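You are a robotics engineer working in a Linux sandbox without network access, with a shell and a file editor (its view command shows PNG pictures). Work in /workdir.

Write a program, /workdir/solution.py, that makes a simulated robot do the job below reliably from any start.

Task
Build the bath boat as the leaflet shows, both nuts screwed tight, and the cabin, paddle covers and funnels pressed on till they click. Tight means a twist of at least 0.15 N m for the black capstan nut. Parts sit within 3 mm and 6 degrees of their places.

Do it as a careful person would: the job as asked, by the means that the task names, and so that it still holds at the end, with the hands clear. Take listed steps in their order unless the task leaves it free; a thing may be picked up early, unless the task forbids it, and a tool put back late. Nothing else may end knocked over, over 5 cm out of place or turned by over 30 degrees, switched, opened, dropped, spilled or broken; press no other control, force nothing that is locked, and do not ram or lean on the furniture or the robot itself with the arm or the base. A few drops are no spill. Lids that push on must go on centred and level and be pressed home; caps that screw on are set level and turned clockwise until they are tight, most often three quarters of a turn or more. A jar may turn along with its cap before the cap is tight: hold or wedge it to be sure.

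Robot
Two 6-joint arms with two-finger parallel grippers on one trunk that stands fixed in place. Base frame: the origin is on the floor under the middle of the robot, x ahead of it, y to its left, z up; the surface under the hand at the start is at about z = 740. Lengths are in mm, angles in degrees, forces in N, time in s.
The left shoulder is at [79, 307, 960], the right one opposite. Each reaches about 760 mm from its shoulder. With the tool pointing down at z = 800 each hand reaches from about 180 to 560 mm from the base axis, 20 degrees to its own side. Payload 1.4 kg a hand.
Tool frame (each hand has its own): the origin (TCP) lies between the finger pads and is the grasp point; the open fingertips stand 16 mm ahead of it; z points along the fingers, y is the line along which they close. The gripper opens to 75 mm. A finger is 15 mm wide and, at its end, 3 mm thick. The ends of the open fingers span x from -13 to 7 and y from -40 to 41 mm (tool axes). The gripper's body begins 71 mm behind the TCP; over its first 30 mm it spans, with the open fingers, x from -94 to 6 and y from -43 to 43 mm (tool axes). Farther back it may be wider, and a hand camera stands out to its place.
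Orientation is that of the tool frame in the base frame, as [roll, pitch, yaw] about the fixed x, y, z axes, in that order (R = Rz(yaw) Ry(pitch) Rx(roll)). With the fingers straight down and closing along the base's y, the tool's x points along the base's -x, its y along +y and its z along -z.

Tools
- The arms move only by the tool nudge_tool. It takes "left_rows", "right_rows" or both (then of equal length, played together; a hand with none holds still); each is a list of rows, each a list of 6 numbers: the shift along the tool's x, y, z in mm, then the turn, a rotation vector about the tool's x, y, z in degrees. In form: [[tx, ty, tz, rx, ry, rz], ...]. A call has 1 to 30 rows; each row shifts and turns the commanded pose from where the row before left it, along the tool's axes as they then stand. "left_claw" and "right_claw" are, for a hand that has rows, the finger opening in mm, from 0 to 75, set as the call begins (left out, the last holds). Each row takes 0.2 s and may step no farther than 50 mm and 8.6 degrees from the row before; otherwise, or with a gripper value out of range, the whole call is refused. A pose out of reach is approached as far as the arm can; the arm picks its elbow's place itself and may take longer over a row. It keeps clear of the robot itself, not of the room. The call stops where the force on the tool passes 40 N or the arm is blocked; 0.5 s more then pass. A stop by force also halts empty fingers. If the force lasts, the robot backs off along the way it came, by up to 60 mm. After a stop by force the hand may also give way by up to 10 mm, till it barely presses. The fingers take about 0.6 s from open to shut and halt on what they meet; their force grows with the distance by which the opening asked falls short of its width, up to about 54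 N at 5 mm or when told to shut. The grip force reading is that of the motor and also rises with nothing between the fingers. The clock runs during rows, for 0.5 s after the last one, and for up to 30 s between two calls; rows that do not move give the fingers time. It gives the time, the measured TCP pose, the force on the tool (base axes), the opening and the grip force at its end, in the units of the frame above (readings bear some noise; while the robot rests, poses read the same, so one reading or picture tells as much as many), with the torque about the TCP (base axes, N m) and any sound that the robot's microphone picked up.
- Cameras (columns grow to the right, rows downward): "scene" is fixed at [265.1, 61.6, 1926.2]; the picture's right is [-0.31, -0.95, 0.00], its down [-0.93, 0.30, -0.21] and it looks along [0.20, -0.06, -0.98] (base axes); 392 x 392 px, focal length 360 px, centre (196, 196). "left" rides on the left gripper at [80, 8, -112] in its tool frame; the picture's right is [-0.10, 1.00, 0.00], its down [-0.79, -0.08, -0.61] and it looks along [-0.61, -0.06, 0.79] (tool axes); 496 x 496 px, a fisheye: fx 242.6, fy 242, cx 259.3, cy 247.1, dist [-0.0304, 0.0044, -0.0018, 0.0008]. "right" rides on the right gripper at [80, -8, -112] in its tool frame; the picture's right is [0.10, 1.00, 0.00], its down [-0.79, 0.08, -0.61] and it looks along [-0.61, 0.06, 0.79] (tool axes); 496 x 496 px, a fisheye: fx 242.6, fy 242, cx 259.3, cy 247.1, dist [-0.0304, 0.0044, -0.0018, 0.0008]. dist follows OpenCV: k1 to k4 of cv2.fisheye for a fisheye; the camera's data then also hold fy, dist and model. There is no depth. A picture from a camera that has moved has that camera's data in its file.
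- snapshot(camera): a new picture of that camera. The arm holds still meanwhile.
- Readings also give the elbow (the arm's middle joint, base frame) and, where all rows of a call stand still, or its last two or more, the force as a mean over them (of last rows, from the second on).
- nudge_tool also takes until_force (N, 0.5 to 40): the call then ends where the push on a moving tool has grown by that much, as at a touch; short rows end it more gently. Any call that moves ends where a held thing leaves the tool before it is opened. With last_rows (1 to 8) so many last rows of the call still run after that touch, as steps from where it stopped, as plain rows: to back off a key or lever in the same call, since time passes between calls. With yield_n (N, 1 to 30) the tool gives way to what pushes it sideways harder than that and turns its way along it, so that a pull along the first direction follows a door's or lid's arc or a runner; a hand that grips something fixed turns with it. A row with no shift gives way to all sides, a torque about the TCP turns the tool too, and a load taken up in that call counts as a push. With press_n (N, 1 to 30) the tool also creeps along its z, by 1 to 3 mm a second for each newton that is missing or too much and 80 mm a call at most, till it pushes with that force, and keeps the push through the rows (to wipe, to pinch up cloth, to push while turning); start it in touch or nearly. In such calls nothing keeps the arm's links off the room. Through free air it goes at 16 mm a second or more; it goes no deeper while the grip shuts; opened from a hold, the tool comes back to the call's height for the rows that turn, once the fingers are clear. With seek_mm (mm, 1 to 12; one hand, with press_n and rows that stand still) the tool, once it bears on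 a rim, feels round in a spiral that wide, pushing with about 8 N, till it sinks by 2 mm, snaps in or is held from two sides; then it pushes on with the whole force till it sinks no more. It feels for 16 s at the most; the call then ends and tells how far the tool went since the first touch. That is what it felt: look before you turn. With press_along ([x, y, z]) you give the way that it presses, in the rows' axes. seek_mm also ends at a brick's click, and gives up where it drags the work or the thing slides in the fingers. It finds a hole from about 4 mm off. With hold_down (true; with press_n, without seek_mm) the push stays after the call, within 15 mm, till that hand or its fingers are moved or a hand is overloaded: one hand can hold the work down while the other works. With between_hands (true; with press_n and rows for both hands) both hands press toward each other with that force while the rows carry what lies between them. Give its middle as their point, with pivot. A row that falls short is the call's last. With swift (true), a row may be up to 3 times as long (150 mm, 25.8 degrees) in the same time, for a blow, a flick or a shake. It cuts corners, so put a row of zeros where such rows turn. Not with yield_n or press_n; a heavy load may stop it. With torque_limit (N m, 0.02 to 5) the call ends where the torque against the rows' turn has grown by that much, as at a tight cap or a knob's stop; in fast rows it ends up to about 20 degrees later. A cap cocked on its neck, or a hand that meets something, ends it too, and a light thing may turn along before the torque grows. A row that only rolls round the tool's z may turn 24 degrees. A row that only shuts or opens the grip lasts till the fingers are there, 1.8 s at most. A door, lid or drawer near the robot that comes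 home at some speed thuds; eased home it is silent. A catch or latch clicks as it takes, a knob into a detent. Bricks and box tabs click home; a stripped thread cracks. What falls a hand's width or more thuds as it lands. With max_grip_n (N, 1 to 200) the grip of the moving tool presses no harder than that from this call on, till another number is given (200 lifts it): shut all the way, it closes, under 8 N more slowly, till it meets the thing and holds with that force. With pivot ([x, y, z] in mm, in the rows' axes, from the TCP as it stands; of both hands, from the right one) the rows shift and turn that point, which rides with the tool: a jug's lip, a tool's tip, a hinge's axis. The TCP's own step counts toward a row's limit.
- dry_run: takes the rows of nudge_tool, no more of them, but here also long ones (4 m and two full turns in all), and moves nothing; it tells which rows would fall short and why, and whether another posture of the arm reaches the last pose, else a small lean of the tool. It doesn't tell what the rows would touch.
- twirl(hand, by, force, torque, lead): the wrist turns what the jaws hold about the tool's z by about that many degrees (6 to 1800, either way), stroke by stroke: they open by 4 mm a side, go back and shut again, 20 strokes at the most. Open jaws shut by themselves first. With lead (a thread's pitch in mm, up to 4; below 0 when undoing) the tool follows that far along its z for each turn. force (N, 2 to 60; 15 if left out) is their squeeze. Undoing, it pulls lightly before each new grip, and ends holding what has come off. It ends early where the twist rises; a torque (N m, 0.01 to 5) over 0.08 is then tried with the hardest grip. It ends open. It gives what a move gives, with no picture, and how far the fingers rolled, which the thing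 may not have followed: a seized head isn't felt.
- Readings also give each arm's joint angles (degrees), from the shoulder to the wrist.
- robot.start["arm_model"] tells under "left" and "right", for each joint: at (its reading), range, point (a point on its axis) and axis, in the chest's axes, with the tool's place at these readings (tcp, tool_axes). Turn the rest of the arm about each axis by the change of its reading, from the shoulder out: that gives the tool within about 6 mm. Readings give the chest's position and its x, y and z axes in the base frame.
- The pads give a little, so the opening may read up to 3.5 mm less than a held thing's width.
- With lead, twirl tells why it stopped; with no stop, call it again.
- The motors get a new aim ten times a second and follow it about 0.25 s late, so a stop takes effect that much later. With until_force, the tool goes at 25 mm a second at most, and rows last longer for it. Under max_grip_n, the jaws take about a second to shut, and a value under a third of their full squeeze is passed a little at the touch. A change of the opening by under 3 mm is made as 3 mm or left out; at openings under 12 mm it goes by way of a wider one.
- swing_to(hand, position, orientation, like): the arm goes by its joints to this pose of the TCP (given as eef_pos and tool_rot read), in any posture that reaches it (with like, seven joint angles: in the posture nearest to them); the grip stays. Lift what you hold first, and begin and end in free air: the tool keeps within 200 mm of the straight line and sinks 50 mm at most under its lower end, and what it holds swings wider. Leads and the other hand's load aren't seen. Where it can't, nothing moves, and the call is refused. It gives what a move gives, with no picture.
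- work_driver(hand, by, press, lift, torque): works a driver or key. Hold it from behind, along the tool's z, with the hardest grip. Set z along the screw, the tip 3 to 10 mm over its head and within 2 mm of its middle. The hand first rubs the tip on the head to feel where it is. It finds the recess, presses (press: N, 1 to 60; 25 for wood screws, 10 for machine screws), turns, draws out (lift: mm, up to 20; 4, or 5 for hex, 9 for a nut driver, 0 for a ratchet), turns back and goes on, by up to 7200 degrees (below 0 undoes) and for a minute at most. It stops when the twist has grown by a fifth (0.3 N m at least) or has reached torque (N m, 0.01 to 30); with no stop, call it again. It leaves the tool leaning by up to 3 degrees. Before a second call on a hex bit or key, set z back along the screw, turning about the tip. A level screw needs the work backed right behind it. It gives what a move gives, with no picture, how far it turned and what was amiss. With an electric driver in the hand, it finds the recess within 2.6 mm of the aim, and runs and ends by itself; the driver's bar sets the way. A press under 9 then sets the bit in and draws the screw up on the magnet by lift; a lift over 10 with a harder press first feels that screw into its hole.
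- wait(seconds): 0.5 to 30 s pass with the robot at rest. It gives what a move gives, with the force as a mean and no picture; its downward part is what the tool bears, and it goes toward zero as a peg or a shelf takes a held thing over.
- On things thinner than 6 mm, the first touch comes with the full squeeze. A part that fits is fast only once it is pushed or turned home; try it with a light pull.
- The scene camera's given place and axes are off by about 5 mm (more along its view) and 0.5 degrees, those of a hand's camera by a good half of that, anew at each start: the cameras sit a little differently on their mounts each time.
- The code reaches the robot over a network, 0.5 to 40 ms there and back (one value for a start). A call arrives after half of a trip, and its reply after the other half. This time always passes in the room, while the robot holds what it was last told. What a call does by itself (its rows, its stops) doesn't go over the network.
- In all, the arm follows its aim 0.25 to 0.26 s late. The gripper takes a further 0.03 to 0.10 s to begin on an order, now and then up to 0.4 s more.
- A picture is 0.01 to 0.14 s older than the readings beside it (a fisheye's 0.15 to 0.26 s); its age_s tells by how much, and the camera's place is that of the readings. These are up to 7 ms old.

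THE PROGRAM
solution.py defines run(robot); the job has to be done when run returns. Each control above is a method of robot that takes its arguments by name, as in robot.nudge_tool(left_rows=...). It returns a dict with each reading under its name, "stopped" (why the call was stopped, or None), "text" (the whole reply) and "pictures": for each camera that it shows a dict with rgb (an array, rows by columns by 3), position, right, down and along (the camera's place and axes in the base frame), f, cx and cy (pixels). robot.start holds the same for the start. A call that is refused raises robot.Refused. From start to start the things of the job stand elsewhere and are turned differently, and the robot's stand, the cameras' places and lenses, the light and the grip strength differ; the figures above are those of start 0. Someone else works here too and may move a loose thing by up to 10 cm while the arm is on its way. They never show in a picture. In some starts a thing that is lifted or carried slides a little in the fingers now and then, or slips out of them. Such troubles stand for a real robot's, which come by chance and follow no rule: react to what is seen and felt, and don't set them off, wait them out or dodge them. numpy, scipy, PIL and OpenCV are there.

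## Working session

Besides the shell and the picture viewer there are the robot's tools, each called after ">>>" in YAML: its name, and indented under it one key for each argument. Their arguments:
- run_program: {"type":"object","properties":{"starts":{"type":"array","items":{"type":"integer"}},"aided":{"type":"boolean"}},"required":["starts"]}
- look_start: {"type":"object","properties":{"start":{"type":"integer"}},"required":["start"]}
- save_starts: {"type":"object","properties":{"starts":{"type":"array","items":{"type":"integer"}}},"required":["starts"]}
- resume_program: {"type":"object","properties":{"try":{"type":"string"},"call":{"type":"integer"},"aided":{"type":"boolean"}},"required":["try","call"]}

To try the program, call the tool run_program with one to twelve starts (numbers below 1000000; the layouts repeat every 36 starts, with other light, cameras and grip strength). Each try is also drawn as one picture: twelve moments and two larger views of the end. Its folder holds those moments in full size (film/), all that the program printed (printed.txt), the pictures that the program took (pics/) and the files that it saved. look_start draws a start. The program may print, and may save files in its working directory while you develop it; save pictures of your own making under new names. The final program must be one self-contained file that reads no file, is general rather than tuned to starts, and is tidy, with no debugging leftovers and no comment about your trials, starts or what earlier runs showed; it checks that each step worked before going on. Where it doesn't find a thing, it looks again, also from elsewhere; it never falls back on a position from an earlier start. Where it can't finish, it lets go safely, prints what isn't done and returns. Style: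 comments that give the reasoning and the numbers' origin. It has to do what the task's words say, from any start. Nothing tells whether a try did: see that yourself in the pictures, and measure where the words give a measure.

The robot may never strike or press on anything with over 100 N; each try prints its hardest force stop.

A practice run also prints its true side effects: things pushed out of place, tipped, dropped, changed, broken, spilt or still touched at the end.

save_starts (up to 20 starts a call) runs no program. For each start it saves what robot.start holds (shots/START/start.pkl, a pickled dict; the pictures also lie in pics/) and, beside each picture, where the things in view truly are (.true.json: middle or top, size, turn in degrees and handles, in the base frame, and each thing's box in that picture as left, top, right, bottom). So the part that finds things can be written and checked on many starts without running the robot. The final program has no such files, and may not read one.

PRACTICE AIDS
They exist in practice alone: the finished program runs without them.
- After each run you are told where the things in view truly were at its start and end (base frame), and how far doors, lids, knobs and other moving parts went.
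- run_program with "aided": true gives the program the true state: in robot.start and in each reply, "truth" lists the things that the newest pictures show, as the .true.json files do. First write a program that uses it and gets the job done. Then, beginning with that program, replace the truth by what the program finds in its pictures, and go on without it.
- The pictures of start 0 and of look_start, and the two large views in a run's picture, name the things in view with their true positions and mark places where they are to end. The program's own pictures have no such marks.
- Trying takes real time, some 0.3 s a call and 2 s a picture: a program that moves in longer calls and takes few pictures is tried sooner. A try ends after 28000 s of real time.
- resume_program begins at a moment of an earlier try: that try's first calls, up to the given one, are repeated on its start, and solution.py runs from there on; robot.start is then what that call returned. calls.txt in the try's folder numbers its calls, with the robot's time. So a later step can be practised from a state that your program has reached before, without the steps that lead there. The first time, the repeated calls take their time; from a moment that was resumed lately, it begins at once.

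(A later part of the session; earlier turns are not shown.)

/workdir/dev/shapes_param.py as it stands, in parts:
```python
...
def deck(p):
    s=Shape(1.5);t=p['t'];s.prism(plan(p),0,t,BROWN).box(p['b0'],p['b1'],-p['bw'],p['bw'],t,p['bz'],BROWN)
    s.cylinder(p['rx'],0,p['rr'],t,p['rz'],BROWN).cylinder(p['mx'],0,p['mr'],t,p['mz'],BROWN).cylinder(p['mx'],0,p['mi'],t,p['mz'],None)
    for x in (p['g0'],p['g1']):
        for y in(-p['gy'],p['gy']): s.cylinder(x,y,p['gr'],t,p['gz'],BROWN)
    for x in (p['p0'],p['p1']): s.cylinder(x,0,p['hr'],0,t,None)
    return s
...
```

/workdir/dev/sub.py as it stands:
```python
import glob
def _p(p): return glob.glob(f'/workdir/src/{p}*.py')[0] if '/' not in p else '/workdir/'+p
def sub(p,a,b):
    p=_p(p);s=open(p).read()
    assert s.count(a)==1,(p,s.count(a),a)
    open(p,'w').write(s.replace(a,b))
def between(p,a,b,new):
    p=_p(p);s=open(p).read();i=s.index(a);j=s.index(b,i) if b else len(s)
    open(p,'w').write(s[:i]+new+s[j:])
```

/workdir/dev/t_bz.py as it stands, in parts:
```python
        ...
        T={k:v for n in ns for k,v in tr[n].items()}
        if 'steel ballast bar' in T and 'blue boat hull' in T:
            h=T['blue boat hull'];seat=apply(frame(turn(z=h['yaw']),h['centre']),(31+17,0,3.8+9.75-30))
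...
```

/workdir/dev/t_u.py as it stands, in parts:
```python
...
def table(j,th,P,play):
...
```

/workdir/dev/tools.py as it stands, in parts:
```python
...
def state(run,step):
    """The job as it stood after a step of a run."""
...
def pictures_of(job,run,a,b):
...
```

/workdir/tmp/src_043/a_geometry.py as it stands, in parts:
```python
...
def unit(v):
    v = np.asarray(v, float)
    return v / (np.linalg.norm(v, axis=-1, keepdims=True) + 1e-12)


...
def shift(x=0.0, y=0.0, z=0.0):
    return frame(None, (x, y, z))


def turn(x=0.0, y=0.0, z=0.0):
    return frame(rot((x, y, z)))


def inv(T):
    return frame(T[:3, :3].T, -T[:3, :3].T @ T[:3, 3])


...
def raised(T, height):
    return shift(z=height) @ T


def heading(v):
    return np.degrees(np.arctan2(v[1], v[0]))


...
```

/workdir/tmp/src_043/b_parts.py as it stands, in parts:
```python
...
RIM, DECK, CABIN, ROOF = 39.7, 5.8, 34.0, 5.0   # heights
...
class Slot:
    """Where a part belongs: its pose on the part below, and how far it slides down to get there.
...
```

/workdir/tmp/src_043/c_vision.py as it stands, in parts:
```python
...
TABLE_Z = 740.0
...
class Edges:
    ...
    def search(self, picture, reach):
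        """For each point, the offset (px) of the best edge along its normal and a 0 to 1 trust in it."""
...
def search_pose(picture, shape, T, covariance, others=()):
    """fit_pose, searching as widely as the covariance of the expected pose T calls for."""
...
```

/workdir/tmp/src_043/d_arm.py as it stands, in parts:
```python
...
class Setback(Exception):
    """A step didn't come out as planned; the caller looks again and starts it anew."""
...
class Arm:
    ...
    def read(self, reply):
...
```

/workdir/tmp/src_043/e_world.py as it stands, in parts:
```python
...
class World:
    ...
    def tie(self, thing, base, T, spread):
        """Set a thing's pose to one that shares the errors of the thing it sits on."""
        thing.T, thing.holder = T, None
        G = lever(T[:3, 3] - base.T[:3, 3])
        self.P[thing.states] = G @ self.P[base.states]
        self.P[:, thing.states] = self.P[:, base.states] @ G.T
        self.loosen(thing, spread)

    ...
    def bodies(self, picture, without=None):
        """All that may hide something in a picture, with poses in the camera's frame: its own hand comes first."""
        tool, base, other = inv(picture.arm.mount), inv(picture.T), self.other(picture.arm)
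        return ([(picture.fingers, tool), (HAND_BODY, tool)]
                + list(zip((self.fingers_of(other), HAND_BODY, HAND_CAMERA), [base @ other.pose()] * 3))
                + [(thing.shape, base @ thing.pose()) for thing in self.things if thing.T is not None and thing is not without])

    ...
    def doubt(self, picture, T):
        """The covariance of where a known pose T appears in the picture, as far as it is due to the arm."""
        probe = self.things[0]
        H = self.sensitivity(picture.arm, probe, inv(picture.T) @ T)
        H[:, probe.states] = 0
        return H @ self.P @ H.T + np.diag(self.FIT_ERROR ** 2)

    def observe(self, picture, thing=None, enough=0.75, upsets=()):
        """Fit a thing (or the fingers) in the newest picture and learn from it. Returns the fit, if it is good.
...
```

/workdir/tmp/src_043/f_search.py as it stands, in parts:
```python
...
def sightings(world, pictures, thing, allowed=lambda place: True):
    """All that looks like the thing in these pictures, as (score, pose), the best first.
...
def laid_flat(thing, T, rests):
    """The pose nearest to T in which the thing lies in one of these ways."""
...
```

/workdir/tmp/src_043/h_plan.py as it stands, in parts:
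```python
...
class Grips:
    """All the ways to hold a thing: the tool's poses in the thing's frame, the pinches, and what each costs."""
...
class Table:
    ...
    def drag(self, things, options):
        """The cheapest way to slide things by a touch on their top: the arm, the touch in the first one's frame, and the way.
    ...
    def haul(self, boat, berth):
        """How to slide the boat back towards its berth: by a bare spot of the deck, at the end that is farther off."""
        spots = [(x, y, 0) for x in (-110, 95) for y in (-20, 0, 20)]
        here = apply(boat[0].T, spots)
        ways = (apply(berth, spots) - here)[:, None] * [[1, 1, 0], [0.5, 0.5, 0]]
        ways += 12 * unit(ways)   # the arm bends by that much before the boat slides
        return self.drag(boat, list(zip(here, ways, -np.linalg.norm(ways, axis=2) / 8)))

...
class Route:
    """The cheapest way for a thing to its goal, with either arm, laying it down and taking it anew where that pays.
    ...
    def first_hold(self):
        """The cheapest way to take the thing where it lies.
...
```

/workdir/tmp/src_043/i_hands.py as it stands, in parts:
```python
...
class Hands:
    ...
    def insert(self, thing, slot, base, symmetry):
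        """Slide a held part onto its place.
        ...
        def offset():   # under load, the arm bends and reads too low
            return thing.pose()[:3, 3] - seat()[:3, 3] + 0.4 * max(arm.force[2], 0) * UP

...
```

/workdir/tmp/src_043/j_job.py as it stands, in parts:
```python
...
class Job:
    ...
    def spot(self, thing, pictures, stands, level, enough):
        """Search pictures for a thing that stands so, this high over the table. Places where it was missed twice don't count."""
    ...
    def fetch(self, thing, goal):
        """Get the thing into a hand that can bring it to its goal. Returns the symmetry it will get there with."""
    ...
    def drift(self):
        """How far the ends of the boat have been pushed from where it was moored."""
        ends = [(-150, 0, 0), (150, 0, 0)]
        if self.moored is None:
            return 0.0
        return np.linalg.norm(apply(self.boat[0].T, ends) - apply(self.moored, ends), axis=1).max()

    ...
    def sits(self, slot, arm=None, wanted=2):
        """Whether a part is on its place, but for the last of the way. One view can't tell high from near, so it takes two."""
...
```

View /workdir/tmp/m.png

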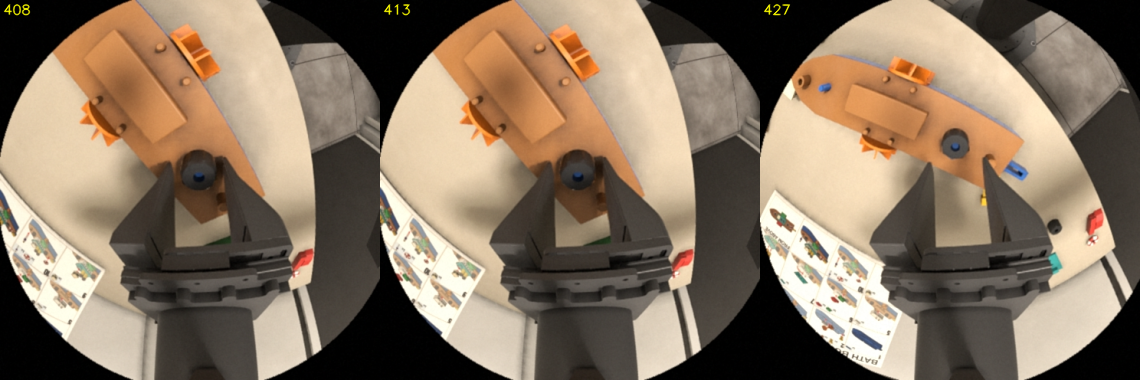

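```bash
cd /workdir && for d in runs/03[237]_* runs/043_*; do awk '/^== /{on=($2==4)} on && /misfit|TRUE|sit right/' $d/log.txt | sed -E 's/ +/ /g; s/\[ /[/g; s/ \]/]/g; s/yaw.*//; s/misfit //; s/ballast bar //' | tr '\n' ';' | cut -c1-250 | sed "s#^#${d:5:3}_${d:14}#"; echo; done | grep -v '^$'
```

```text
032_37 2 [-0.2 -0.7 -0.9 -0.5 -0.2 0.1]; TRUE [0.4 -0.1 0.4] ;
032_38 2 [0.5 0. -0.4 0.2 0.2 -0.1]; TRUE [-1. -1. 0.4] ;
032_39 2 [0.1 0. 0.3 -0.2 -0.4 -0.1]; TRUE [0. 0.2 0.4] ;
032_42 2 [1. 0.5 -0.2 0.5 -1.7 -0.3]; TRUE [-0.6 1.1 0.4] ;
032_43 2 [-0.2 0.6 -0.3 0.2 -0.9 0.]; TRUE [-0.8 -0.1 0.4] ;
032_45 2 [0. -0.6 -0.3 -0.2 -1.2 0.3]; TRUE [0.3 -0.8 0.4] ;
032_46 2 [0.1 0.6 -0.3 0.5 1.5 -0.1]; TRUE [-0.7 0.8 0.4] ;
032_47 2 [1.3 0. -0. -0.6 -1.7 -0.2]; TRUE [1.2 -0.7 0.4] ;
032_48 2 [-0.3 -0.1 -0. -0.1 -0. -0.2]; TRUE [0.3 -0. 0.4] ;
032_50 2 [0.2 -3.1 1.8 -5.4 -0.2 1.]; 3 [0.1 -3.3 2.2 -5.6 -0.4 0.8]; 4 [-0.3 -3.4 2.5 -6.4 0.8 0.7]; 5 [0. -3.7 3.1 -7. 0. 0.7]; SETBACK the does not sit right; 2 [-0.5 0.3 -0.4 -0.1 -0.3 -0.1]; TRUE [-0.5 -0.4 0.4] ;
032_51 2 [-0.2 -1.8 1.4 -4.3 1.3 0.]; TRUE [1.3 0.3 3.4] ;
032_52 2 [-0.2 0.6 0. -0.9 0.6 0.2]; TRUE [0.4 -0.2 0.4] ;
033_72 2 [-0.4 -0.5 -0.2 -0.2 -0.3 0.2]; TRUE [-1.5 1.1 0.4] ;
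033_73 2 [-0.4 0.3 -0.1 0.3 0.6 -0.3]; TRUE [-0.7 -0.4 0.4] ;
033_74 2 [0.3 -0.6 -0.9 0.2 0.2 0.4]; TRUE [0. -0.7 0.4] ;
033_75 2 [0.4 0.3 0.1 0.2 -0.5 -0.3]; TRUE [-1. -0.2 0.4] ;
033_76 2 [0.1 -0.2 -0.1 -0.2 -0.3 0.3]; TRUE [0.4 -0.9 0.4] ;
033_77 2 [0.2 -0.8 -1. -0.5 -0.5 0.5]; TRUE [0. -0.2 0.4] ;
033_78 2 [0.3 -0.6 -0.1 0.6 -1.7 -0.3]; TRUE [1.3 -0.1 0.4] ;
033_79 2 [0.5 -3.4 2. -5.4 -0.9 0.2]; 3 [0. -3.1 1.4 -6.4 0.1 0.4]; 4 [0.3 -3.1 1.3 -6.2 -0.8 0.6]; 5 [0.4 -3.1 1.5 -6.2 -1.1 0.6]; SETBACK the does not sit right; 2 [0.8 -3.8 1.7 -5.4 -0.4 0.7]; 3 [0.3 -3.6 1.1 -6. 0.7 0.8]; 4 [0.3 -3.7 1.1 -6.1 0.5 0.9];
033_80 2 [0.4 -0.5 -0.9 -0.2 -1. 0.4]; TRUE [0.4 0.1 0.4] ;
033_81 2 [-0.2 -0.9 -0.7 -0.4 -0.6 0.3]; TRUE [0.3 -0.8 0.4] ;
033_82 2 [0.2 -0.5 -0. -0.1 0.3 -0.]; TRUE [0.3 0.9 0.4] ;
033_83 2 [0.2 0.3 -0.2 -0.2 -0. 0.2]; TRUE [0.3 0. 0.4] ;
037_108 2 [0.5 0. -0.2 -0.4 -1.5 0.6]; TRUE [0.5 -0.3 0.4] ;
037_109 2 [-0.1 -0.5 -0.6 -0.6 -0.4 0.2]; TRUE [0.4 -0.1 0.4] ;
037_110 2 [0.5 0.5 -0. 0.2 -0.2 0.]; TRUE [1. -1. 0.4] ;
037_115 2 [0.2 0.2 0.2 0.2 -0.3 0.]; TRUE [-0.7 0.1 0.4] ;
037_85 2 [-0.4 -0. -0.6 -0. -0.7 0.1]; TRUE [0.1 -1.2 0.4] ;
037_86 2 [0.4 -2.5 2.4 -4.8 0.2 -0.1]; 3 [0.4 -2.2 2.2 -6. -0. -0.5]; 4 [0.6 -2. 2.2 -6.1 -0.3 -0.3]; 5 [0.7 -2.1 2.3 -6.5 -0.4 -0.1]; SETBACK the does not sit right; 2 [0.6 0. -0.6 0.2 -0.7 0.3]; TRUE [-0.7 0.8 0.4] ;
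037_87 2 [-0.5 0.9 -0.4 0.8 0.8 -0.2]; TRUE [-0.6 0.5 0.4] ;
037_88 2 [0. 0.9 -0.2 0.1 -0.6 0.]; TRUE [0.4 -0.2 0.4] ;
037_89 2 [0.2 0.3 -0.8 0.1 0.3 0.3]; TRUE [-0.7 0.1 0.4] ;
037_90 2 [0.1 -0.3 -1.1 0.1 -0.4 -0.6]; TRUE [-0.5 -0.4 0.4] ;
037_91 2 [-0.1 -0.1 -0.4 0. -0.6 -0.2]; TRUE [0.3 -0. 0.4] ;
043_111 2 [0.1 0.1 -0.3 -0.1 -0.5 -0.2]; TRUE [0.3 0. 0.4] ;
043_112 2 [0.2 -0.6 -0.5 -0.5 -1.7 0.4]; TRUE [-0.8 0.9 0.4] ;
043_113 2 [-1.5 -0.9 2.2 1.2 -1.9 -0.6]; 3 [-1.6 -0.9 3. 0.9 -2.5 -1.1]; 4 [-1.5 -1.4 4.1 0.7 -2.4 -1.1]; 5 [-1.8 -1.2 4.8 0.8 -1.9 -1.2];Setback: the does not sit right.; 1 [4.7 1.1 2.3 1.8 -6.1 -0.]; 2 [0.8 -1.1 -0.4 -1. -1.1 0.2]; 1 [1.2 0.4 -1.4 0. 0.4 
043_114 2 [0.8 -2.1 2.4 -3.9 -1.5 0.]; 3 [0.9 -2.4 2.2 -3.9 -1.4 0.5]; 4 [0.8 -2.6 2.3 -4.8 -1.2 0.5]; 5 [0.8 -2.8 2.5 -5.8 -0.9 1.];Setback: the does not sit right.; 2 [0.2 -0.5 -0.7 0.1 -1.7 0.5]; TRUE [1.1 0.4 0.4] ;
043_117 2 [-0.1 -0.2 -0.4 -0.2 -0.7 0.7]; TRUE [0.1 -0. 0.4] ;
043_119 2 [0.6 -0.1 0.4 -0.7 -1.3 -0.2]; TRUE [0.3 -0.8 0.4] ;
043_120 2 [-0.1 -0.6 -0.7 -0.3 0. 0.6]; TRUE [1.3 -0.1 0.4] ;
043_124 2 [0.4 0.2 -0.4 0.3 -1. -0.1]; TRUE [-0.1 -1.1 0.4] ;
043_125 2 [0.7 -0.1 -0.2 0.2 -0.7 0.3]; TRUE [0.4 0.9 0.4] ;
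043_154 2 [-0.6 0. -0.3 0.1 0.5 0.]; TRUE [-0.6 -1.1 0.4] ;
043_91 2 [0.1 -0.8 -0.6 -0.5 -0.9 0.2]; TRUE [0.2 -1. 0.4] ;
```

```bash
cd /workdir && python3 - <<'E'
import glob,re,numpy as np,collections
np.set_printoptions(precision=1,suppress=True)
D=collections.defaultdict(list)
for f in glob.glob('runs/03[237]_*/log.txt')+glob.glob('runs/043_*/log.txt'):
    for m in re.finditer(r'TRUE (.*?) \[([^]]*)\] yaw (\S+) tilt (\d+)',open(f).read()):
        D[m[1]].append(np.r_[np.array(m[2].split(),float),float(m[3]),float(m[4])])
for k,v in D.items():
    v=np.array(v);yaw=(v[:,3]+45)%90-45
    print(f'{k:14}',len(v),v[:,:3].mean(0),v[:,:3].std(0),'max',np.sort(np.linalg.norm(v[:,:3]-v[:,:3].mean(0),axis=1))[-3:],'yaw',np.abs(yaw).max(),'tilt',np.sort(v[:,4])[-3:])
E
```

```text
rudder         47 [-0.1 -0.2  0.4] [0.7 1.  0. ] max [2.  2.2 2.3] yaw 3.0 tilt [0. 0. 0.]
wheels         47 [-0.1 -0.   0.2] [0.6 1.  0. ] max [2.1 2.2 2.4] yaw 1.0 tilt [45. 45. 45.]
ballast bar    46 [ 0.  -0.1  0.5] [0.7 0.6 0.4] max [1.4 1.9 3.2] yaw 1.0 tilt [  0.   7. 180.]
deck           46 [ 0.1 -0.1  0.9] [0.7 0.8 0. ] max [1.5 1.6 1.6] yaw 1.0 tilt [0. 0. 0.]
first nut      46 [-0.1  0.1  0. ] [0.5 0.5 0. ] max [1.1 1.1 1.2] yaw 45.0 tilt [0. 0. 0.]
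second nut     46 [0.1 0.1 0. ] [0.3 0.6 0. ] max [1.2 1.3 1.3] yaw 45.0 tilt [0. 0. 0.]
cabin          45 [ 0.  -0.2  0. ] [0.6 0.6 0. ] max [1.4 1.6 2. ] yaw 1.0 tilt [0. 0. 0.]
green cover    45 [ 0.  -0.5  0.5] [0.7 0.7 0. ] max [1.6 1.7 1.9] yaw 2.0 tilt [0. 0. 0.]
red cover      44 [0.2 0.3 0.5] [0.6 0.6 0. ] max [1.5 1.6 1.7] yaw 2.0 tilt [0. 0. 0.]
roof           43 [-0.  -0.2  0.7] [0.7 0.7 0. ] max [1.6 1.6 1.7] yaw 3.0 tilt [0. 0. 0.]
first funnel   43 [-0.2 -0.1  0.5] [0.6 0.6 0. ] max [1.6 1.7 1.7] yaw 40.0 tilt [0. 0. 0.]
second funnel  42 [-0.1 -0.   0.5] [0.6 0.6 0. ] max [1.4 1.4 2. ] yaw 40.0 tilt [0. 0. 0.]
wheelhouse     43 [ 0.  -0.   0.5] [0.8 1.4 0. ] max [2.4 2.5 2.7] yaw 3.0 tilt [0. 0. 0.]
life ring      42 [-0.2  0.2  0.4] [1.  1.1 0. ] max [2.7 2.7 2.8] yaw 44.0 tilt [  0.   0. 180.]
mast           39 [-0.1 -0.3  0. ] [1.  1.2 0. ] max [2.7 4.1 4.3] yaw 45.0 tilt [3. 5. 6.]
```

```bash
cd /workdir && python3 - <<'E'
import glob,re,numpy as np
for step,name in((16,'mast'),(14,'wheelhouse')):
  out=[]
  for f in sorted(glob.glob('runs/03[237]_*/log.txt')+glob.glob('runs/043_*/log.txt')):
    t=open(f).read()
    if f'== {step} ' not in t: continue
    t=t.split(f'== {step} ')[1].split('\n== ')[0]
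    m=re.search(r'TRUE .*? \[([^]]*)\] yaw (\S+) tilt (\d+)',t)
    if not m: continue
    u=t.split('   there')[-1] if name=='mast' and 'displaced' not in t else t.split('   there')[-1]
    there=re.findall(r'\[([^]]*)\]',u)[:2];mf=re.findall(r'misfit (\d) \[([^]]*)\]',u)
    mf=[x for i,x in enumerate(mf) if all(int(y[0])>1 for y in mf[:i+1])]
    a=np.array(mf[-1][1].split(),float);tr=np.array(m[1].split(),float)
    out.append(f"{f[5:8]}_{f[14:-8]} T{np.linalg.norm(tr[:2]):.1f}/{m[3]} e{np.linalg.norm(a[:2]):.1f}/{np.linalg.norm(a[3:5]):.1f} n{mf[-1][0]} th{np.linalg.norm(np.array(there[1].split(),float)[:2]):.1f}")
  print(name);print('\n'.join(' | '.join(out[i:i+4]) for i in range(0,len(out),4)))
E
```

```text
mast
032_37 T0.3/0 e0.4/0.1 n2 th0.8 | 032_38 T1.2/0 e0.3/0.1 n2 th0.4 | 032_39 T0.9/0 e0.5/0.1 n2 th1.0 | 032_42 T0.6/0 e0.6/0.6 n2 th0.1
032_43 T1.0/0 e0.8/0.7 n2 th1.4 | 032_45 T0.5/0 e1.5/0.9 n2 th0.9 | 032_46 T0.5/0 e0.3/0.6 n2 th0.8 | 032_47 T1.1/0 e0.4/0.4 n2 th0.4
032_48 T0.7/0 e0.4/0.3 n2 th0.7 | 032_51 T0.8/0 e0.4/0.4 n2 th0.4 | 033_72 T4.5/6 e0.6/4.8 n2 th0.6 | 033_73 T1.3/0 e0.6/1.2 n2 th0.8
033_74 T2.0/3 e0.5/3.6 n2 th0.5 | 033_75 T2.5/0 e1.6/0.6 n2 th0.6 | 033_76 T0.7/0 e0.3/0.4 n2 th0.6 | 033_77 T0.8/0 e0.6/0.9 n2 th0.4
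033_78 T0.2/0 e0.6/0.3 n2 th0.9 | 033_79 T0.6/0 e0.3/0.5 n2 th0.8 | 033_80 T0.9/0 e0.6/0.5 n2 th4.0 | 033_81 T1.5/0 e0.7/0.9 n2 th0.4
033_82 T0.5/0 e0.6/0.4 n2 th0.9 | 033_83 T1.1/0 e0.4/0.2 n2 th0.4 | 037_108 T2.5/3 e0.7/3.3 n2 th0.8 | 037_109 T2.0/0 e0.9/0.2 n2 th0.6
037_110 T2.0/0 e0.8/0.5 n2 th0.6 | 037_115 T0.7/0 e0.5/0.8 n2 th0.5 | 037_118 T1.1/0 e0.8/0.2 n2 th0.6 | 037_85 T1.1/0 e0.8/0.6 n2 th0.6
037_86 T1.6/0 e0.2/0.1 n2 th0.4 | 037_87 T1.1/0 e0.6/0.6 n2 th1.0 | 037_90 T1.6/0 e0.8/0.6 n2 th2.0 | 043_111 T1.0/0 e0.6/0.1 n2 th0.4
043_112 T4.3/5 e0.6/4.5 n2 th2.8 | 043_117 T0.7/0 e0.4/0.8 n2 th1.1 | 043_119 T1.0/0 e0.6/0.5 n2 th0.3 | 043_120 T1.5/0 e1.0/0.2 n2 th1.2
043_124 T1.6/0 e0.5/0.3 n2 th2.4 | 043_125 T1.3/0 e1.2/0.4 n2 th1.0 | 043_154 T1.1/0 e0.1/0.4 n2 th0.8
wheelhouse
032_37 T0.8/0 e0.5/0.5 n2 th1.1 | 032_38 T1.8/0 e0.9/0.3 n2 th0.8 | 032_39 T1.9/0 e0.9/0.1 n2 th0.2 | 032_42 T1.2/0 e0.5/0.3 n2 th1.1
032_43 T2.2/0 e0.5/0.6 n2 th0.4 | 032_45 T0.7/0 e1.0/1.8 n2 th1.1 | 032_46 T1.9/0 e1.2/0.9 n2 th0.4 | 032_47 T2.2/0 e0.7/0.4 n2 th0.5
032_48 T1.9/0 e0.4/0.7 n2 th0.4 | 032_51 T2.7/0 e0.7/0.6 n2 th0.1 | 032_52 T0.4/0 e0.6/0.7 n2 th0.6 | 033_72 T0.5/0 e0.7/0.6 n2 th0.2
033_73 T1.9/0 e0.7/0.3 n2 th0.4 | 033_74 T1.5/0 e0.9/0.4 n2 th3.1 | 033_75 T1.5/0 e0.8/1.6 n2 th0.1 | 033_76 T1.1/0 e0.5/1.1 n2 th0.5
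033_77 T0.8/0 e0.8/0.9 n2 th0.6 | 033_78 T1.7/0 e0.9/0.6 n2 th0.9 | 033_79 T0.8/0 e0.3/0.9 n2 th0.3 | 033_80 T0.6/0 e0.3/0.7 n2 th0.2
033_81 T1.8/0 e0.3/0.1 n2 th1.5 | 033_82 T2.5/0 e0.8/0.5 n2 th0.4 | 033_83 T1.9/0 e1.1/0.8 n2 th3.2 | 037_108 T0.1/0 e0.9/1.0 n2 th4.4
037_109 T1.0/0 e1.0/0.5 n2 th0.4 | 037_110 T1.0/0 e1.1/0.2 n2 th0.3 | 037_115 T0.9/0 e0.8/0.9 n2 th0.9 | 037_118 T1.0/0 e0.3/0.9 n2 th0.4
037_85 T0.9/0 e0.5/0.6 n2 th1.4 | 037_86 T0.8/0 e0.9/0.9 n2 th0.9 | 037_87 T2.2/0 e1.3/0.6 n2 th1.5 | 037_88 T1.6/0 e0.6/0.3 n2 th0.4
037_90 T0.5/0 e0.7/0.2 n2 th0.6 | 043_111 T1.6/0 e0.9/1.4 n2 th1.3 | 043_112 T1.9/0 e0.5/0.4 n2 th0.6 | 043_114 T2.2/0 e0.7/1.1 n2 th1.3
043_117 T1.6/0 e0.4/0.6 n2 th0.2 | 043_119 T2.2/0 e0.6/0.5 n2 th0.6 | 043_120 T0.7/0 e1.0/0.5 n2 th0.9 | 043_124 T1.8/0 e0.5/0.3 n2 th0.1
043_125 T1.9/0 e0.6/0.1 n2 th1.0 | 043_154 T1.5/0 e1.1/0.7 n2 th1.4 | 043_91 T2.4/0 e1.0/1.1 n2 th0.1
```

```bash
cd /workdir && python3 - <<'E'
import glob,re,numpy as np,collections
np.set_printoptions(precision=1,suppress=True)
D=collections.defaultdict(list)
for f in glob.glob('runs/03[237]_*/log.txt')+glob.glob('runs/043_*/log.txt'):
    t=open(f).read()
    m=re.search(r'TRUE wheelhouse \[([^]]*)\] yaw (\S+) tilt (\d+) hull .*\] (\S+)',t);r=re.search(r'TRUE roof \[([^]]*)\] yaw (\S+)',t)
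    if m: D[round(float(m[2])/90)%4].append(np.r_[np.array(m[1].split(),float)[:2],(float(m[2])+45)%90-45,float(r[2])])
for k,v in D.items(): v=np.array(v);print(k,len(v),v.mean(0),v.std(0))
v=np.vstack(list(D.values()));print(np.corrcoef(v.T))
E
```

```text
3 11 [0.  0.6 0.3 0. ] [0.4 0.9 0.6 0.6]
2 6 [ 0.2 -0.8 -0.2  0. ] [0.8 1.3 0.7 0.6]
1 20 [ 0.  -0.2 -0.3 -0.3] [0.9 1.4 1.  1. ]
0 6 [-0.4  0.2  0.2  0. ] [1.1 1.2 0.7 0. ]
[[1.  0.2 0.2 0.2]
 [0.2 1.  0.6 0.5]
 [0.2 0.6 1.  0.8]
 [0.2 0.5 0.8 1. ]]
```

```bash
cd /workdir/dev && export OMP_NUM_THREADS=1; python3 - <<'E'
from sub import sub
sub('b_parts',"""    A part that clicks has a spot to press on, right over what it clicks onto.
""","""    A part that clicks has a spot to press on, right over what it clicks onto.
    within: how many mm and degrees off it may look, of the 3 and 6 that the task allows.
""")
sub('b_parts',"""depth, spot=None):
        self.part, self.base, self.T, self.depth, self.spot = part, base, T, depth, spot
""","""depth, spot=None, within=(2.7, 5)):
        self.part, self.base, self.T, self.depth, self.spot, self.within = part, base, T, depth, spot, within
""")
sub('b_parts',"""shift(31, 0, 3.8), 6),""","""shift(31, 0, 3.8), 6, within=(1.8, 3)),   # on its pocket's rim it may look only 2.3 off""")
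sub('b_parts',"""shift(112, 0, DECK), 14))""","""shift(112, 0, DECK), 14, within=(2.7, 2.2)))   # leaning in its socket, its top is 7 mm off
# Once the deck is on, the fingers have no room beside the rudder: it is let go halfway in, and slides home by itself.
RUDDER_HALFWAY = Slot('rudder', 'hull', shift(-166, 0, RIM - 17), 17)""")
sub('i_hands',"offset()[2] - slot.rest < min(0.5 * (slot.depth - slot.rest), 6)","offset()[2] - slot.rest < np.clip(0.5 * (slot.depth - slot.rest), 3.7, 6)")
sub('j_job',"""    def sits(self, slot, arm=None, wanted=2):""","""    def sits(self, slot, arm=None, wanted=2, slack=1):""")
sub('j_job',"""            return np.linalg.norm(off[:3]) < 2.7 and np.linalg.norm(off[3:]) < 5   # the task allows 3 mm and 6 degrees
""","""            return (np.linalg.norm(off.reshape(2, 3), axis=1) / slack < slot.within).all()
""")
sub('j_job',"not self.sits(slot, None, 1):","not self.sits(slot, wanted=1, slack=2):")
sub('j_job',"""            symmetry = self.fetch(thing, base.T @ slot.T)
""","""            goal = RUDDER_HALFWAY if slot.part == 'rudder' and self.part['deck'] in self.boat else slot
            symmetry = self.fetch(thing, base.T @ goal.T)
""")
sub('j_job',"hands.insert(thing, slot, base, symmetry)","hands.insert(thing, goal, base, symmetry)")
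sub('j_job',"self.setbacks.append(setback)","self.setbacks.append(setback.with_traceback(None))   # which would keep its pictures in memory")
sub('j_job',"ways = [(thing.rests, thing.T[2, 3] - TABLE_Z)]","ways = [(thing.rests, (inv(self.boat[0].T) @ thing.T)[2, 3])]")
sub('j_job',"""        for _ in range(4):
            if self.drift() < leeway:
                return
            self.hands.drag(self.boat, *self.table.haul(self.boat, self.moored))""","""        for give in (15, 22, 30, 30):   # mm by which the arm may bend before the boat slides
            if self.drift() < leeway:
                return
            self.hands.drag(self.boat, *self.table.haul(self.boat, self.moored, give))""")
sub('h_plan',"def haul(self, boat, berth):","def haul(self, boat, berth, give):")
sub('h_plan',"ways += 12 * unit(ways)   # the arm bends by that much before the boat slides","ways += give * unit(ways)")
sub('j_job',"if thing.T is not None and thing not in self.boat:","if thing.T is not None and thing not in self.boat[1:]:")
E
grep -h -A14 "^ find deck" ../runs/03[237]_*/log.txt ../runs/043_*/log.txt | grep -E "find deck|sightings deck" | awk '/find/{printf "\n%s:",$4} /sight/{printf " %s",substr($3,3)}' | cut -c1-100
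cat > t_r2.py <<'E'
from tools import *
job=state('043_start114',15);th=job.part['rudder'];job.boat.remove(th)
for x,y,yaw in ((414,195,126),(414,195,0),(350,200,-70),(450,150,200)):
    th.T=shift(x,y,740)@turn(z=yaw)@th.rests[0]
    r=Route(job.table,th,Grips(th),job.part['hull'].T@RUDDER_HALFWAY.T);print(r.first_hold().cost)
job=state('043_start91',15);P=pictures_of(job,'043_start91',1137,1146);w=job.world;deck=job.part['deck'];was={t:t.T for t in job.boat}
for t in was: t.T=None
deck.stands=[raised(deck.rests[0],RIM)]
for s,T in sightings(w,P[:2],deck):
    for flip in (0,180):
        T2=laid_flat(deck,T,deck.stands)@turn(z=flip)
        for t in was: t.T=T2@inv(was[deck])@was[t]
        print(round(s,2),T2[:3,3].round(),heading(T2[:,0]).round(),[(round(f.merit,2),round(f.length)) for f in [search_pose(p,deck.shape,inv(p.T)@T2,w.doubt(p,T2)+np.diag([9,9,9,1,1,9.]),w.bodies(p,deck)) for p in P]])
E
python3 t_r2.py
```

```text
523: 0.64,
570: 0.67,
1463: 0.26, 0.27, 0.25, 0.26, 0.25, 0.26, 0.3, 0.36, 0.36, 0.36,
1494: 0.25, 0.27, 0.26, 0.27, 0.27, 0.26, 0.36, 0.36, 0.36, 0.36,
1525: 0.25, 0.26, 0.26, 0.26, 0.26, 0.26, 0.32, 0.36, 0.36, 0.36,
1556: 0.25, 0.26, 0.25, 0.25, 0.25, 0.25, 0.31, 0.35, 0.35, 0.35,
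296: 0.78,
328: 0.87,
366: 0.28, 0.31, 0.31, 0.31, 0.32, 0.32, 0.31, 0.32, 0.32, 0.32, 0.32, 0.32,
407: 0.31, 0.33, 0.34, 0.36, 0.37, 0.36, 0.36, 0.35, 0.35, 0.35,
221: 0.75,
496: 0.75,
932: 0.26, 0.27, 0.26, 0.26, 0.26, 0.26, 0.32, 0.32, 0.32, 0.32, 0.32,
675: 0.74,
689: 0.8,
438: 0.82,
233: 0.79,
212: 0.71,
274: 0.84,
573: 0.74,
1047:
1048: 0.18, 0.31, 0.3, 0.3, 0.3, 0.3, 0.36, 0.37, 0.36, 0.36,
549: 0.7,
1052: 0.14, 0.16, 0.18, 0.32, 0.35, 0.35, 0.35, 0.35, 0.35, 0.31, 0.3, 0.3,
219: 0.82,
651: 0.36, 0.39, 0.39, 0.4, 0.4, 0.38, 0.42,
677: 0.37, 0.37, 0.37, 0.37, 0.37, 0.37, 0.45,
264: 0.87,
246: 0.8,
295: 0.86,
1134: 0.19, 0.19, 0.2, 0.19, 0.19, 0.19, 0.27, 0.31, 0.29, 0.29, 0.29, 0.3,
1171: 0.19, 0.19, 0.19, 0.2, 0.2, 0.19, 0.27, 0.31, 0.3, 0.3, 0.3, 0.3,
1209: 0.19, 0.19, 0.19, 0.19, 0.19, 0.19, 0.27, 0.31, 0.3, 0.3, 0.3, 0.3,
1248: 0.19, 0.21, 0.21, 0.21, 0.21, 0.21, 0.23, 0.27, 0.27, 0.27, 0.27, 0.28, 0.31,
15.65404448054653
15.65404448054653
27.557521025709505
17.335941066167173
0.23 [410.  -8. 780.] -77.0 [(np.float64(1.2), 444), (np.float64(1.21), 476), (np.float64(1.09), 274), (np.float64(1.09), 286)]
0.23 [410.  -8. 780.] 103.0 [(np.float64(0.53), 465), (np.float64(0.45), 416), (np.float64(0.35), 353), (np.float64(0.26), 260)]
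0.19 [411. -11. 780.] -77.0 [(np.float64(1.19), 454), (np.float64(1.15), 487), (np.float64(1.09), 288), (np.float64(1.1), 280)]
0.19 [411. -11. 780.] 103.0 [(np.float64(0.5), 454), (np.float64(0.41), 428), (np.float64(0.42), 278), (np.float64(0.26), 242)]
```

```bash
cd /workdir/dev && export OMP_NUM_THREADS=1; python3 - <<'E'
from sub import sub,between
between('j_job',"                self.spot(thing, pictures, stands, level, np.interp","        self.misses = []\n        raise Setback(f'the {thing.name} is nowhere","""                self.spot(thing, pictures, stands, level, 0.12 if laden else np.interp(len(pictures), [2, len(views)], [0.55, 0.25]))
                if thing.T is not None:
                    for other in set(was) - {thing}:
                        world.tie(other, thing, thing.T @ inv(was[thing]) @ was[other], [0.3] * 6)
                    if not laden or world.observe(pictures[-1], thing, 0.9):
                        thing.lost = False
                        return
                for other in was:
                    other.T = was[other]
""")
sub('j_job',"""        if thing in self.boat:
            ways =""","""        laden = thing.name == 'deck' and thing in self.boat   # little of its colour shows then, so its outline has to decide
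        if thing in self.boat:
            ways =""")
E
sed -n '/def find/,/def fetch/p' ../src/j_job.py; ./lg 043_124 5 "see|aside|vantage" | head -70
```

```text
    def find(self, thing):
        """Look for a thing that isn't where it was: first around there, then all over the table, and on the boat too."""
        world, pictures = self.world, []
        was = {other: other.T for other in (self.boat if thing in self.boat else [thing])}
        laden = thing.name == 'deck' and thing in self.boat   # little of its colour shows then, so its outline has to decide
        if thing in self.boat:
            ways = [(thing.rests, (inv(self.boat[0].T) @ thing.T)[2, 3])]
        else:
            levels = [0] + [level for name, level in LEDGES.items() if self.part[name] in self.boat]
            ways = [(thing.perches, 0)] * len(thing.perches) + [(thing.rests + thing.tumbles, level) for level in levels]
        views = [(arm, arm.pose_at(self.lookout(arm, k))) for arm in world.arms for k in range(len(LOOKOUTS))]
        if thing.T is not None:
            self.misses.append((thing, thing.middle()))
            views = self.views_of(np.r_[thing.middle()[:2], TABLE_Z], 290) + views[::1 if thing.middle()[1] > 0 else -1]
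        thing.lost = True
        for arm, T in views:
            self.hands.use(arm)
            travel(arm, self.table.relief(), T, None if arm.held else 75)
            pictures.append(world.look(arm))
            for stands, level in ways if len(pictures) > 1 else ():
                for other in was:
                    other.T = None
                self.spot(thing, pictures, stands, level, 0.12 if laden else np.interp(len(pictures), [2, len(views)], [0.55, 0.25]))
                if thing.T is not None:
                    for other in set(was) - {thing}:
                        world.tie(other, thing, thing.T @ inv(was[thing]) @ was[other], [0.3] * 6)
                    if not laden or world.observe(pictures[-1], thing, 0.9):
                        thing.lost = False
                        return
                for other in was:
                    other.T = was[other]
        self.misses = []
        raise Setback(f'the {thing.name} is nowhere to be seen')

    def fetch(self, thing, goal):
== 5 deck call 249
 pick deck left at [626 151] lean 20 w 35.8 skew 0 cost 8.1 call 249
 held: span 35.0 pinch [4.1 -0.2 14.4] planned [0 0 13.5] turned [0.4 -6.7 0.2]
 insert deck lean 13 call 260
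 #261 {'stopped': 'stopped in row 5 (left hand): the held thing left the tool; the commanded pose is now the m
Setback: stopped in row 5 (left hand): the held thing left the tool; the commanded pose is now the measured on
 find deck call 264
 sightings deck [(0.87, 587, 159, 751)]
 found at [588 160 750] up [0 0 1] call 269
 pick deck left at [588 160] lean 20 w 30.0 skew 0 cost 6.5 call 269
 held: span 30.6 pinch [0.3 0 11] planned [-0 0 11] turned [0.2 0.2 -0.1]
 put deck at [520 200] lean 20 call 280
 pick deck left at [520 201] lean 10 w 30.0 skew 0 cost 1.1 call 290
 held: span 30.6 pinch [0.3 0 10.4] planned [0 0 11] turned [0 0.1 -0.1]
 insert deck lean 10 call 299
 hover [0 0] [-1.3 1.8 -0.2] [0.3 0.1 0] [0.7 -0.8 -0.2]
 hover [0 0] [-0.7 1 2.8] [0.2 0.2 -0.3] [-0.7 1 -0.3]
 down [0.5 0.1 -4.2] [0.6 -0.1 0.2]
 home [0.7 -0.2 17] [2 -0.7 8.5]
 there [0.1 0.2 16.1] [-0.1 0.2 -0.1] [1 0.4 3.8]
 hover [0 0] [0.2 0.6 3.3] [0.1 0 0] [-0.7 0.9 -0.4]
 down [1.3 -0.7 0.6] [1.4 -0.9 3.7]
 hover [0 -0.2] [1.7 -0.1 3.6] [0.1 0 0.3] [0.7 -0.6 0.1]
 hover [0 -0.2] [-0.5 0.7 -1.1] [0.3 0.3 0] [0.4 -0.4 -0.2]
 down [-0.6 0.3 -1.1] [-0.4 0.5 0.2]
 hover [0 -0.2] [-0.3 -0.2 2.7] [0 0 -0.2] [0.8 -0.6 0.1]
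 down [0.8 -1.6 0.2] [-0.3 -0.3 1.3]
 hover [0.2 -0.2] [0.6 -0.5 4.2] [-0.2 0.1 -0] [0.4 -0.2 -0.3]
 down [0.8 -1.2 1.4] [1 -0.9 6.1]
 hover [0 0] [0.4 0.5 1.5] [0.2 0 -0.1] [0.4 -0.7 -0.2]
 down [0.3 0.1 -2.1] [0.6 -0.3 -0]
 hover [0 -0.2] [-0.6 0.4 -0.4] [0.3 0.2 -0.1] [-0.9 1.5 -0.5]
 down [-0.5 -0.2 -1] [-1 1.4 0.5]
 hover [0 -0.2] [0.8 -0.9 4.1] [-0.1 -0.1 -0.1] [0.3 -0.8 0.2]
 down [0.5 -0.1 -1.6] [0.2 -0.3 0.3]
 hover [0 -0.2] [0.6 -0.6 3.7] [-0.1 -0.1 0.2] [0.9 -0.6 0.1]
 down [1 -1.7 -0] [0.8 -1.6 2.1]
 hover [0 -0.2] [-0.1 -0.2 2.1] [0 0.1 -0] [0.7 -0.8 -0.5]
 down [0.3 -1.3 -0.1] [-0.2 -0.1 1.7]
 hover [-0.5 -0.8] [0 -1.1 4.2] [-0.1 0.1 0.2] [-0.1 0.4 -0.3]
 down [0 -1.7 0.4] [0.8 -0.9 3.2]
 hover [-1 -0.5] [-1.1 0.2 2.1] [0.4 0.1 -0.1] [-0.1 0.2 -0.2]
 down [-0.3 -1.2 -0.9] [-0.6 1 0.9]
 hover [-0.8 -0.8] [-0.8 1.3 -0.4] [0.2 0.2 -0] [1 -1.2 1.6]
 down [-1 1 -0.4] [1.4 -2.4 2.7]
 hover [-0.8 -0.8] [0.3 -2.3 7.2] [-0.3 -0.2 0] [0.1 0 -0.1]
 down [-0.3 -2.5 1.1] [0.9 -0.6 5.4]
 hover [-0.8 -0.8] [-1.4 -0.2 1.3] [0.3 0.2 -0.1] [0.4 -0.4 -0.2]
 down [-0.4 -1.5 0.5] [0.3 -0.6 3.3]
 hover [1 0.2] [0.8 -0.5 3] [-0.1 0 -0.2] [-0.2 0.7 -0.1]
 down [1.5 -1.6 0.1] [-0.4 -0.1 2]
 hover [1 0.5] [1.4 0.2 3.3] [-0 0.1 0.3] [0.3 -0.2 0.2]
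 down [2 -1.1 0.3] [0.5 -0.9 2.1]
 hover [-0.8 -0.8] [0.4 -1.5 4.7] [-0.2 -0 -0.1] [0.4 0.6 -0.1]
 down [-0.3 -2 0.1] [0.3 -1.4 2.5]
Setback: the deck does not go on.
 misfit 1 [-0.2 -0.1 -0.3 -0.2 -0.3 0.4]
 misfit 1 [1.3 1.3 -1.1 -0.1 0.3 0.1]
 misfit 1 [0.3 0.6 -2.4 1.3 0.1 -0.4]
 insert deck lean 11 call 399
 hover [0 0] [-0.8 2.2 1.4] [0.4 0.1 -0] [0.2 -0.1 0.3]
 hover [0 0] [-0.3 -0 2.6] [-0.1 0 -0.1] [0.3 -0.1 -0.3]
 down [-0.3 -0.6 1.1] [1.6 -1.7 5.5]
 hover [0.2 0] [0.3 -0.8 2.6] [0.2 0.2 -0.3] [0.3 -0.1 -0.2]
 down [1 -1.9 1.3] [1.5 -1.4 5.3]
 hover [0.2 0.2] [-0.2 0.8 1.4] [0.4 0.1 -0.1] [0.8 -0.5 -0.2]
 down [-0.3 0.8 -4.3] [0.3 0.8 -0.1]
 home [0.5 0 2.8] [0 0.1 -0.1]
 home [0.5 0.1 0.5] [0.6 0 2.4]
 there [0.4 -0.8 1.4] [0.1 -0 0.2] [0.6 0 2.4]
```

```bash
cd /workdir && python3 - <<'E'
import glob,re,numpy as np
V=[]
for f in glob.glob('runs/037_*/log.txt')+glob.glob('runs/043_*/log.txt'):
    for m in re.finditer(r'down \[([^]]*)\] \[([^]]*)\]',open(f).read()): V.append((float(m[1].split()[2]),float(m[2].split()[2])))
V=np.array(V);ze=[-20,-4,-3,-2.3,-1.5,-0.7,0,1,2,10];fe=[-5,0.5,1,1.5,2.5,30]
H=np.histogram2d(V[:,0],V[:,1],[ze,fe])[0].astype(int)
print(fe)
for z,h in zip(ze,H): print(z,h)
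E
dev/lg 043_154 9 "see|aside|vantage" | head -64
```

```text
[-5, 0.5, 1, 1.5, 2.5, 30]
-20 [ 92 163  24   1   0]
-4 [11 25  1  1  1]
-3 [6 5 5 1 0]
-2.3 [4 6 4 3 2]
-1.5 [ 1  3  3 13 25]
-0.7 [ 0  2  3 13 21]
0 [ 0  0  3 26 68]
1 [ 0  0  1 15 63]
2 [ 0  0  0  0 27]
== 9 green cover call 693
 pick green cover left at [416 303] lean 20 w 56.0 skew 0 cost 5.3 call 693
 held: span 55.2 pinch [3.2 -0.2 11.1] planned [0 0 11] turned [0.5 -0.3 0.2]
 insert green cover lean 20 call 701
 hover [0 0] [-1.7 1.6 1.4] [0.2 0.2 0.1] [-0.5 -0.3 0.6]
 hover [0 0] [0.8 0 4.1] [0.2 -0.2 -0.1] [-0.3 -0.1 0.4]
 down [1 -0.2 1.4] [-1.3 0.2 3.8]
 hover [0 0] [-0.6 0.1 2.8] [-0.2 -0.1 -0.1] [-0.3 0.2 0.2]
 down [-0.1 -0 -0.7] [-1.5 0.5 3]
 hover [0 0] [-0.1 -0.1 3.5] [-0.1 -0.3 0] [-0.1 -0.1 0.6]
 down [-0 -0.3 -0.7] [-0.7 0.2 4.2]
 hover [0 0.2] [-0.2 -1.3 2.7] [-0.2 -0.1 -0.3] [-0.4 -0.3 0.7]
 down [0.1 -1.2 1] [-0.9 1.3 3.5]
 hover [0 0.2] [-0.5 0.3 3.9] [0 0.1 0.2] [-0.1 0 0.9]
 down [0.2 -0 0.4] [-1.1 0.2 4.6]
 hover [0.2 0.2] [-0.3 -0.7 2.7] [0 -0.1 -0.2] [-0.6 0.1 0.4]
 down [0.3 -0.7 0.4] [-0.2 0.8 3.2]
 hover [0.2 0.2] [0.2 0.7 3.8] [-0.1 -0.1 -0.2] [-0.1 -0.2 0.7]
 down [0.5 0.1 1.9] [-1.4 0.8 4]
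 hover [0.2 0] [-0.1 -0.7 3.7] [0 -0 0.2] [-0.2 -0.4 0.4]
 down [-0 -0 -0.2] [-1.2 0.4 4]
 hover [0.2 0] [-0.6 -0.8 2.2] [-0.1 -0.3 0.1] [-0.2 -0.4 0.9]
 down [-0.2 -0.5 0.8] [-0.6 1.2 4.6]
 hover [0.2 0.2] [0.4 0 2.8] [-0.1 0.2 -0.1] [-0.3 0 1.1]
 down [0.8 0.3 0.9] [-1.5 0.9 3.5]
 hover [-0.2 1] [-1.6 1.7 3.9] [0 0 -0.2] [-0.3 0.4 0.7]
 down [-1 1.8 2.3] [-0.7 1.1 5.8]
 hover [-0.2 1] [0.4 -0.8 3.9] [-0.2 0 -0.1] [-0.3 -0.3 0.5]
 down [-0 0.3 0.5] [-1 0.4 4.5]
 hover [-0.2 1] [-0.8 0.9 2.6] [0 0.2 0.2] [0 -0.1 0.6]
 down [0.5 0.6 0.1] [-1.1 -0.2 3.9]
 hover [0.8 0.8] [1.2 0.5 2.6] [0 0.2 0.1] [-0.3 -0 0.6]
 down [1.4 0.7 2.6] [-1.4 0.1 4.8]
 hover [0.2 1] [-0.3 1.5 3.5] [-0 -0.3 -0.1] [0.2 -0.4 0.8]
 down [0.8 0.4 -0.2] [-1.6 0.6 3.9]
 hover [-1.2 -0.2] [-3.5 0.3 3] [-0 0.1 0] [0 -0 0.8]
 hover [-1.2 -0.2] [-2 0.5 3.7] [-0 -0.2 0.1] [-0.2 0 0.7]
 down [-0.3 -0.5 -1.2] [-0.8 1.1 2.2]
 hover [0 0.5] [0.1 0.2 2.6] [0.1 0.1 -0.2] [-0.2 -0.1 0.5]
 down [-0 -0.1 0.2] [-2.1 1.1 4.2]
 hover [1.2 -0.8] [1.4 -0.4 2.9] [-0 0.1 0.1] [0.1 -0.1 0.8]
 down [1.3 -0.7 3.4] [-1.4 0.5 4.1]
Setback: the green cover does not go on.
 put green cover at [424 284] lean 19 call 789
 pick green cover left at [424 283] lean 20 w 56.0 skew 0 cost 8.2 call 797
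 held: span 55.2 pinch [-1 -0.1 11] planned [0 0 11] turned [-0 -0.1 0.2]
 insert green cover lean 20 call 805
 hover [0 0.2] [-0.6 1.9 2.6] [0.2 -0 -0.1] [0 -0.5 1]
 down [0.1 2.2 2.2] [-0.8 1.4 4.8]
 hover [0 0] [-0.9 -0.6 -0.2] [0.2 -0.1 -0.1] [-1.1 0.7 0.4]
 down [-0.3 -0.5 -3.2] [-0.2 -0.4 0.5]
 home [0.1 -0.5 2.4] [-0.1 0.8 2.3]
 there [-0.2 -0.6 2.3] [-0 -0.6 -0.2] [-0.1 0.8 2.3]
 misfit 2 [-0.3 -0.4 1.3 -0.5 -0.8 0.1]
 pushed left 10 [-0.1 -0 -0] [0.5 -1.1 15.1]
 #835 {'heard': 'snap'}
 pushed left 18 [-1.3 1.1 -2.6] [0.1 -1 23.9]
 TRUE green cover [0.1 -1.1 0.5] yaw 0.0 tilt 0 hull [380.0, 6.0, 770.0] -97.0
 cpu 20
```

```bash
cd /workdir && dev/lg 043_111 4 "see|aside|vantage|hover|down \[" | head -14;  dev/lg 043_120 9 "see|aside|vantage|hover|down \[|sightings deck" | head -24; grep -h -B3 -A1 "fell short" runs/043_*/log.txt | grep -v " see " | cut -c1-150
```

```text
== 4 ballast bar call 172
 pick ballast bar left at [227 192] lean 20 w 17.6 skew 0 cost 3.8 call 172
 held: span 17.7 pinch [0.1 -0 11] planned [-0 0 11] turned [-0.2 -8.7 -0.1]
Setback: no way to put down the ballast bar.
 put ballast bar at [400 272] lean 29 call 186
 pick ballast bar left at [407 273] lean 0 w 17.6 skew 0 cost 0.1 call 195
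 held: span 17.7 pinch [-0.3 0.3 7.7] planned [0 0 8] turned [-0.1 -0.1 -0.5]
 insert ballast bar lean 0 call 203
 home [-0 -0 1.3] [-0.5 0.1 1.6]
 there [0.4 0.2 1.6] [-0.1 0.1 -0.1] [-0.5 0.1 1.6]
 misfit 2 [0.1 0.1 -0.3 -0.1 -0.5 -0.2]
 TRUE ballast bar [0.3 0 0.4] yaw 0.0 tilt 0 hull [408.0, 14.0, 770.0] 84.0
 cpu 7
== 9 green cover call 614
 pick green cover left at [269 367] lean 10 w 56.0 skew 0 cost 7.0 call 614
 held: span 55.4 pinch [-1.4 -0.1 7.5] planned [-0 0 8] turned [0.2 -0.4 0.2]
 put green cover at [256 -4] lean 10 call 623
 pick green cover left at [255 -4] lean 20 w 56.0 skew 0 cost 3.7 call 631
 held: span 55.4 pinch [3.6 -0.2 11.6] planned [0 0 11] turned [0.1 0.5 0.4]
Setback: no way to put down the green cover.
 drag hull [447 7 770] -79 right touch [91 -21 47] lean 5 way [-69 -2 -0] call 642
 find deck call 651
 found at [405 -24 791] up [0 0 1] call 670
 drag hull [406 -6 770] -90 right touch [-115 19 47] lean 11 way [-24 20 -0] call 670
 find deck call 677
 found at [400 -14 791] up [0 0 1] call 696
 put green cover at [424 272] lean 20 call 696
 pick green cover left at [425 272] lean 20 w 56.0 skew 0 cost 4.0 call 708
 held: span 55.4 pinch [0 -0.2 11.3] planned [0 0 11] turned [0.1 0.1 -0.1]
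 insert green cover lean 20 call 718
 there [0.1 0 2.7] [0.1 -0.4 -0.2] [-0 -0 1.1]
 misfit 2 [-0.3 0.4 0.6 -0.4 -0.9 -0.1]
 pushed right 10 [-1.3 0.3 -0.3] [0.3 0.2 13.1]
 #746 {'heard': 'snap'}
 pushed right 18 [-1.8 0.2 -2.8] [-1.3 0.5 22.6]
 TRUE green cover [0.8 -1.1 0.5] yaw 0.0 tilt 0 hull [404.0, 6.0, 770.0] -87.0
 cpu 316
   stroke 179 [ 2.   1.2 -1.5] [-0.06, -0.1, 0.07] 24.8 [5.8 2.6 2.8] [-7.  -7.  -0.6]
   stroke 180 [0.9 0.6 0.1] [0.01, 0.01, 0.02] 24.8 [4.6 1.5 1.9] [-7.  -7.  -0.6]
Setback: the arm fell short.
 drag hull [425.  41. 770.] -66 right touch [91. 21. 46.] lean 7 way [-74. -44.  -0.] call 541
--
   ends [74.3 68.6]
   ends [136.8 124.4]
Setback: the arm fell short.
 pick cabin left at [ 269. -135.] lean 10 w 35.6 skew 0 cost 2.9 call 652
--
   cpu 9
== 10 red cover call 731
 pick red cover left at [599. 274.] lean 20 w 36.5 skew 0 cost 7.1 call 731
Setback: the arm fell short.
 pick red cover left at [599. 274.] lean 20 w 56.0 skew 12 cost 8.7 call 736
```

```bash
cd /workdir && rm -rf tmp/src_044 && cp -r src tmp/src_044 && cat dev/last
```

```text
99
```

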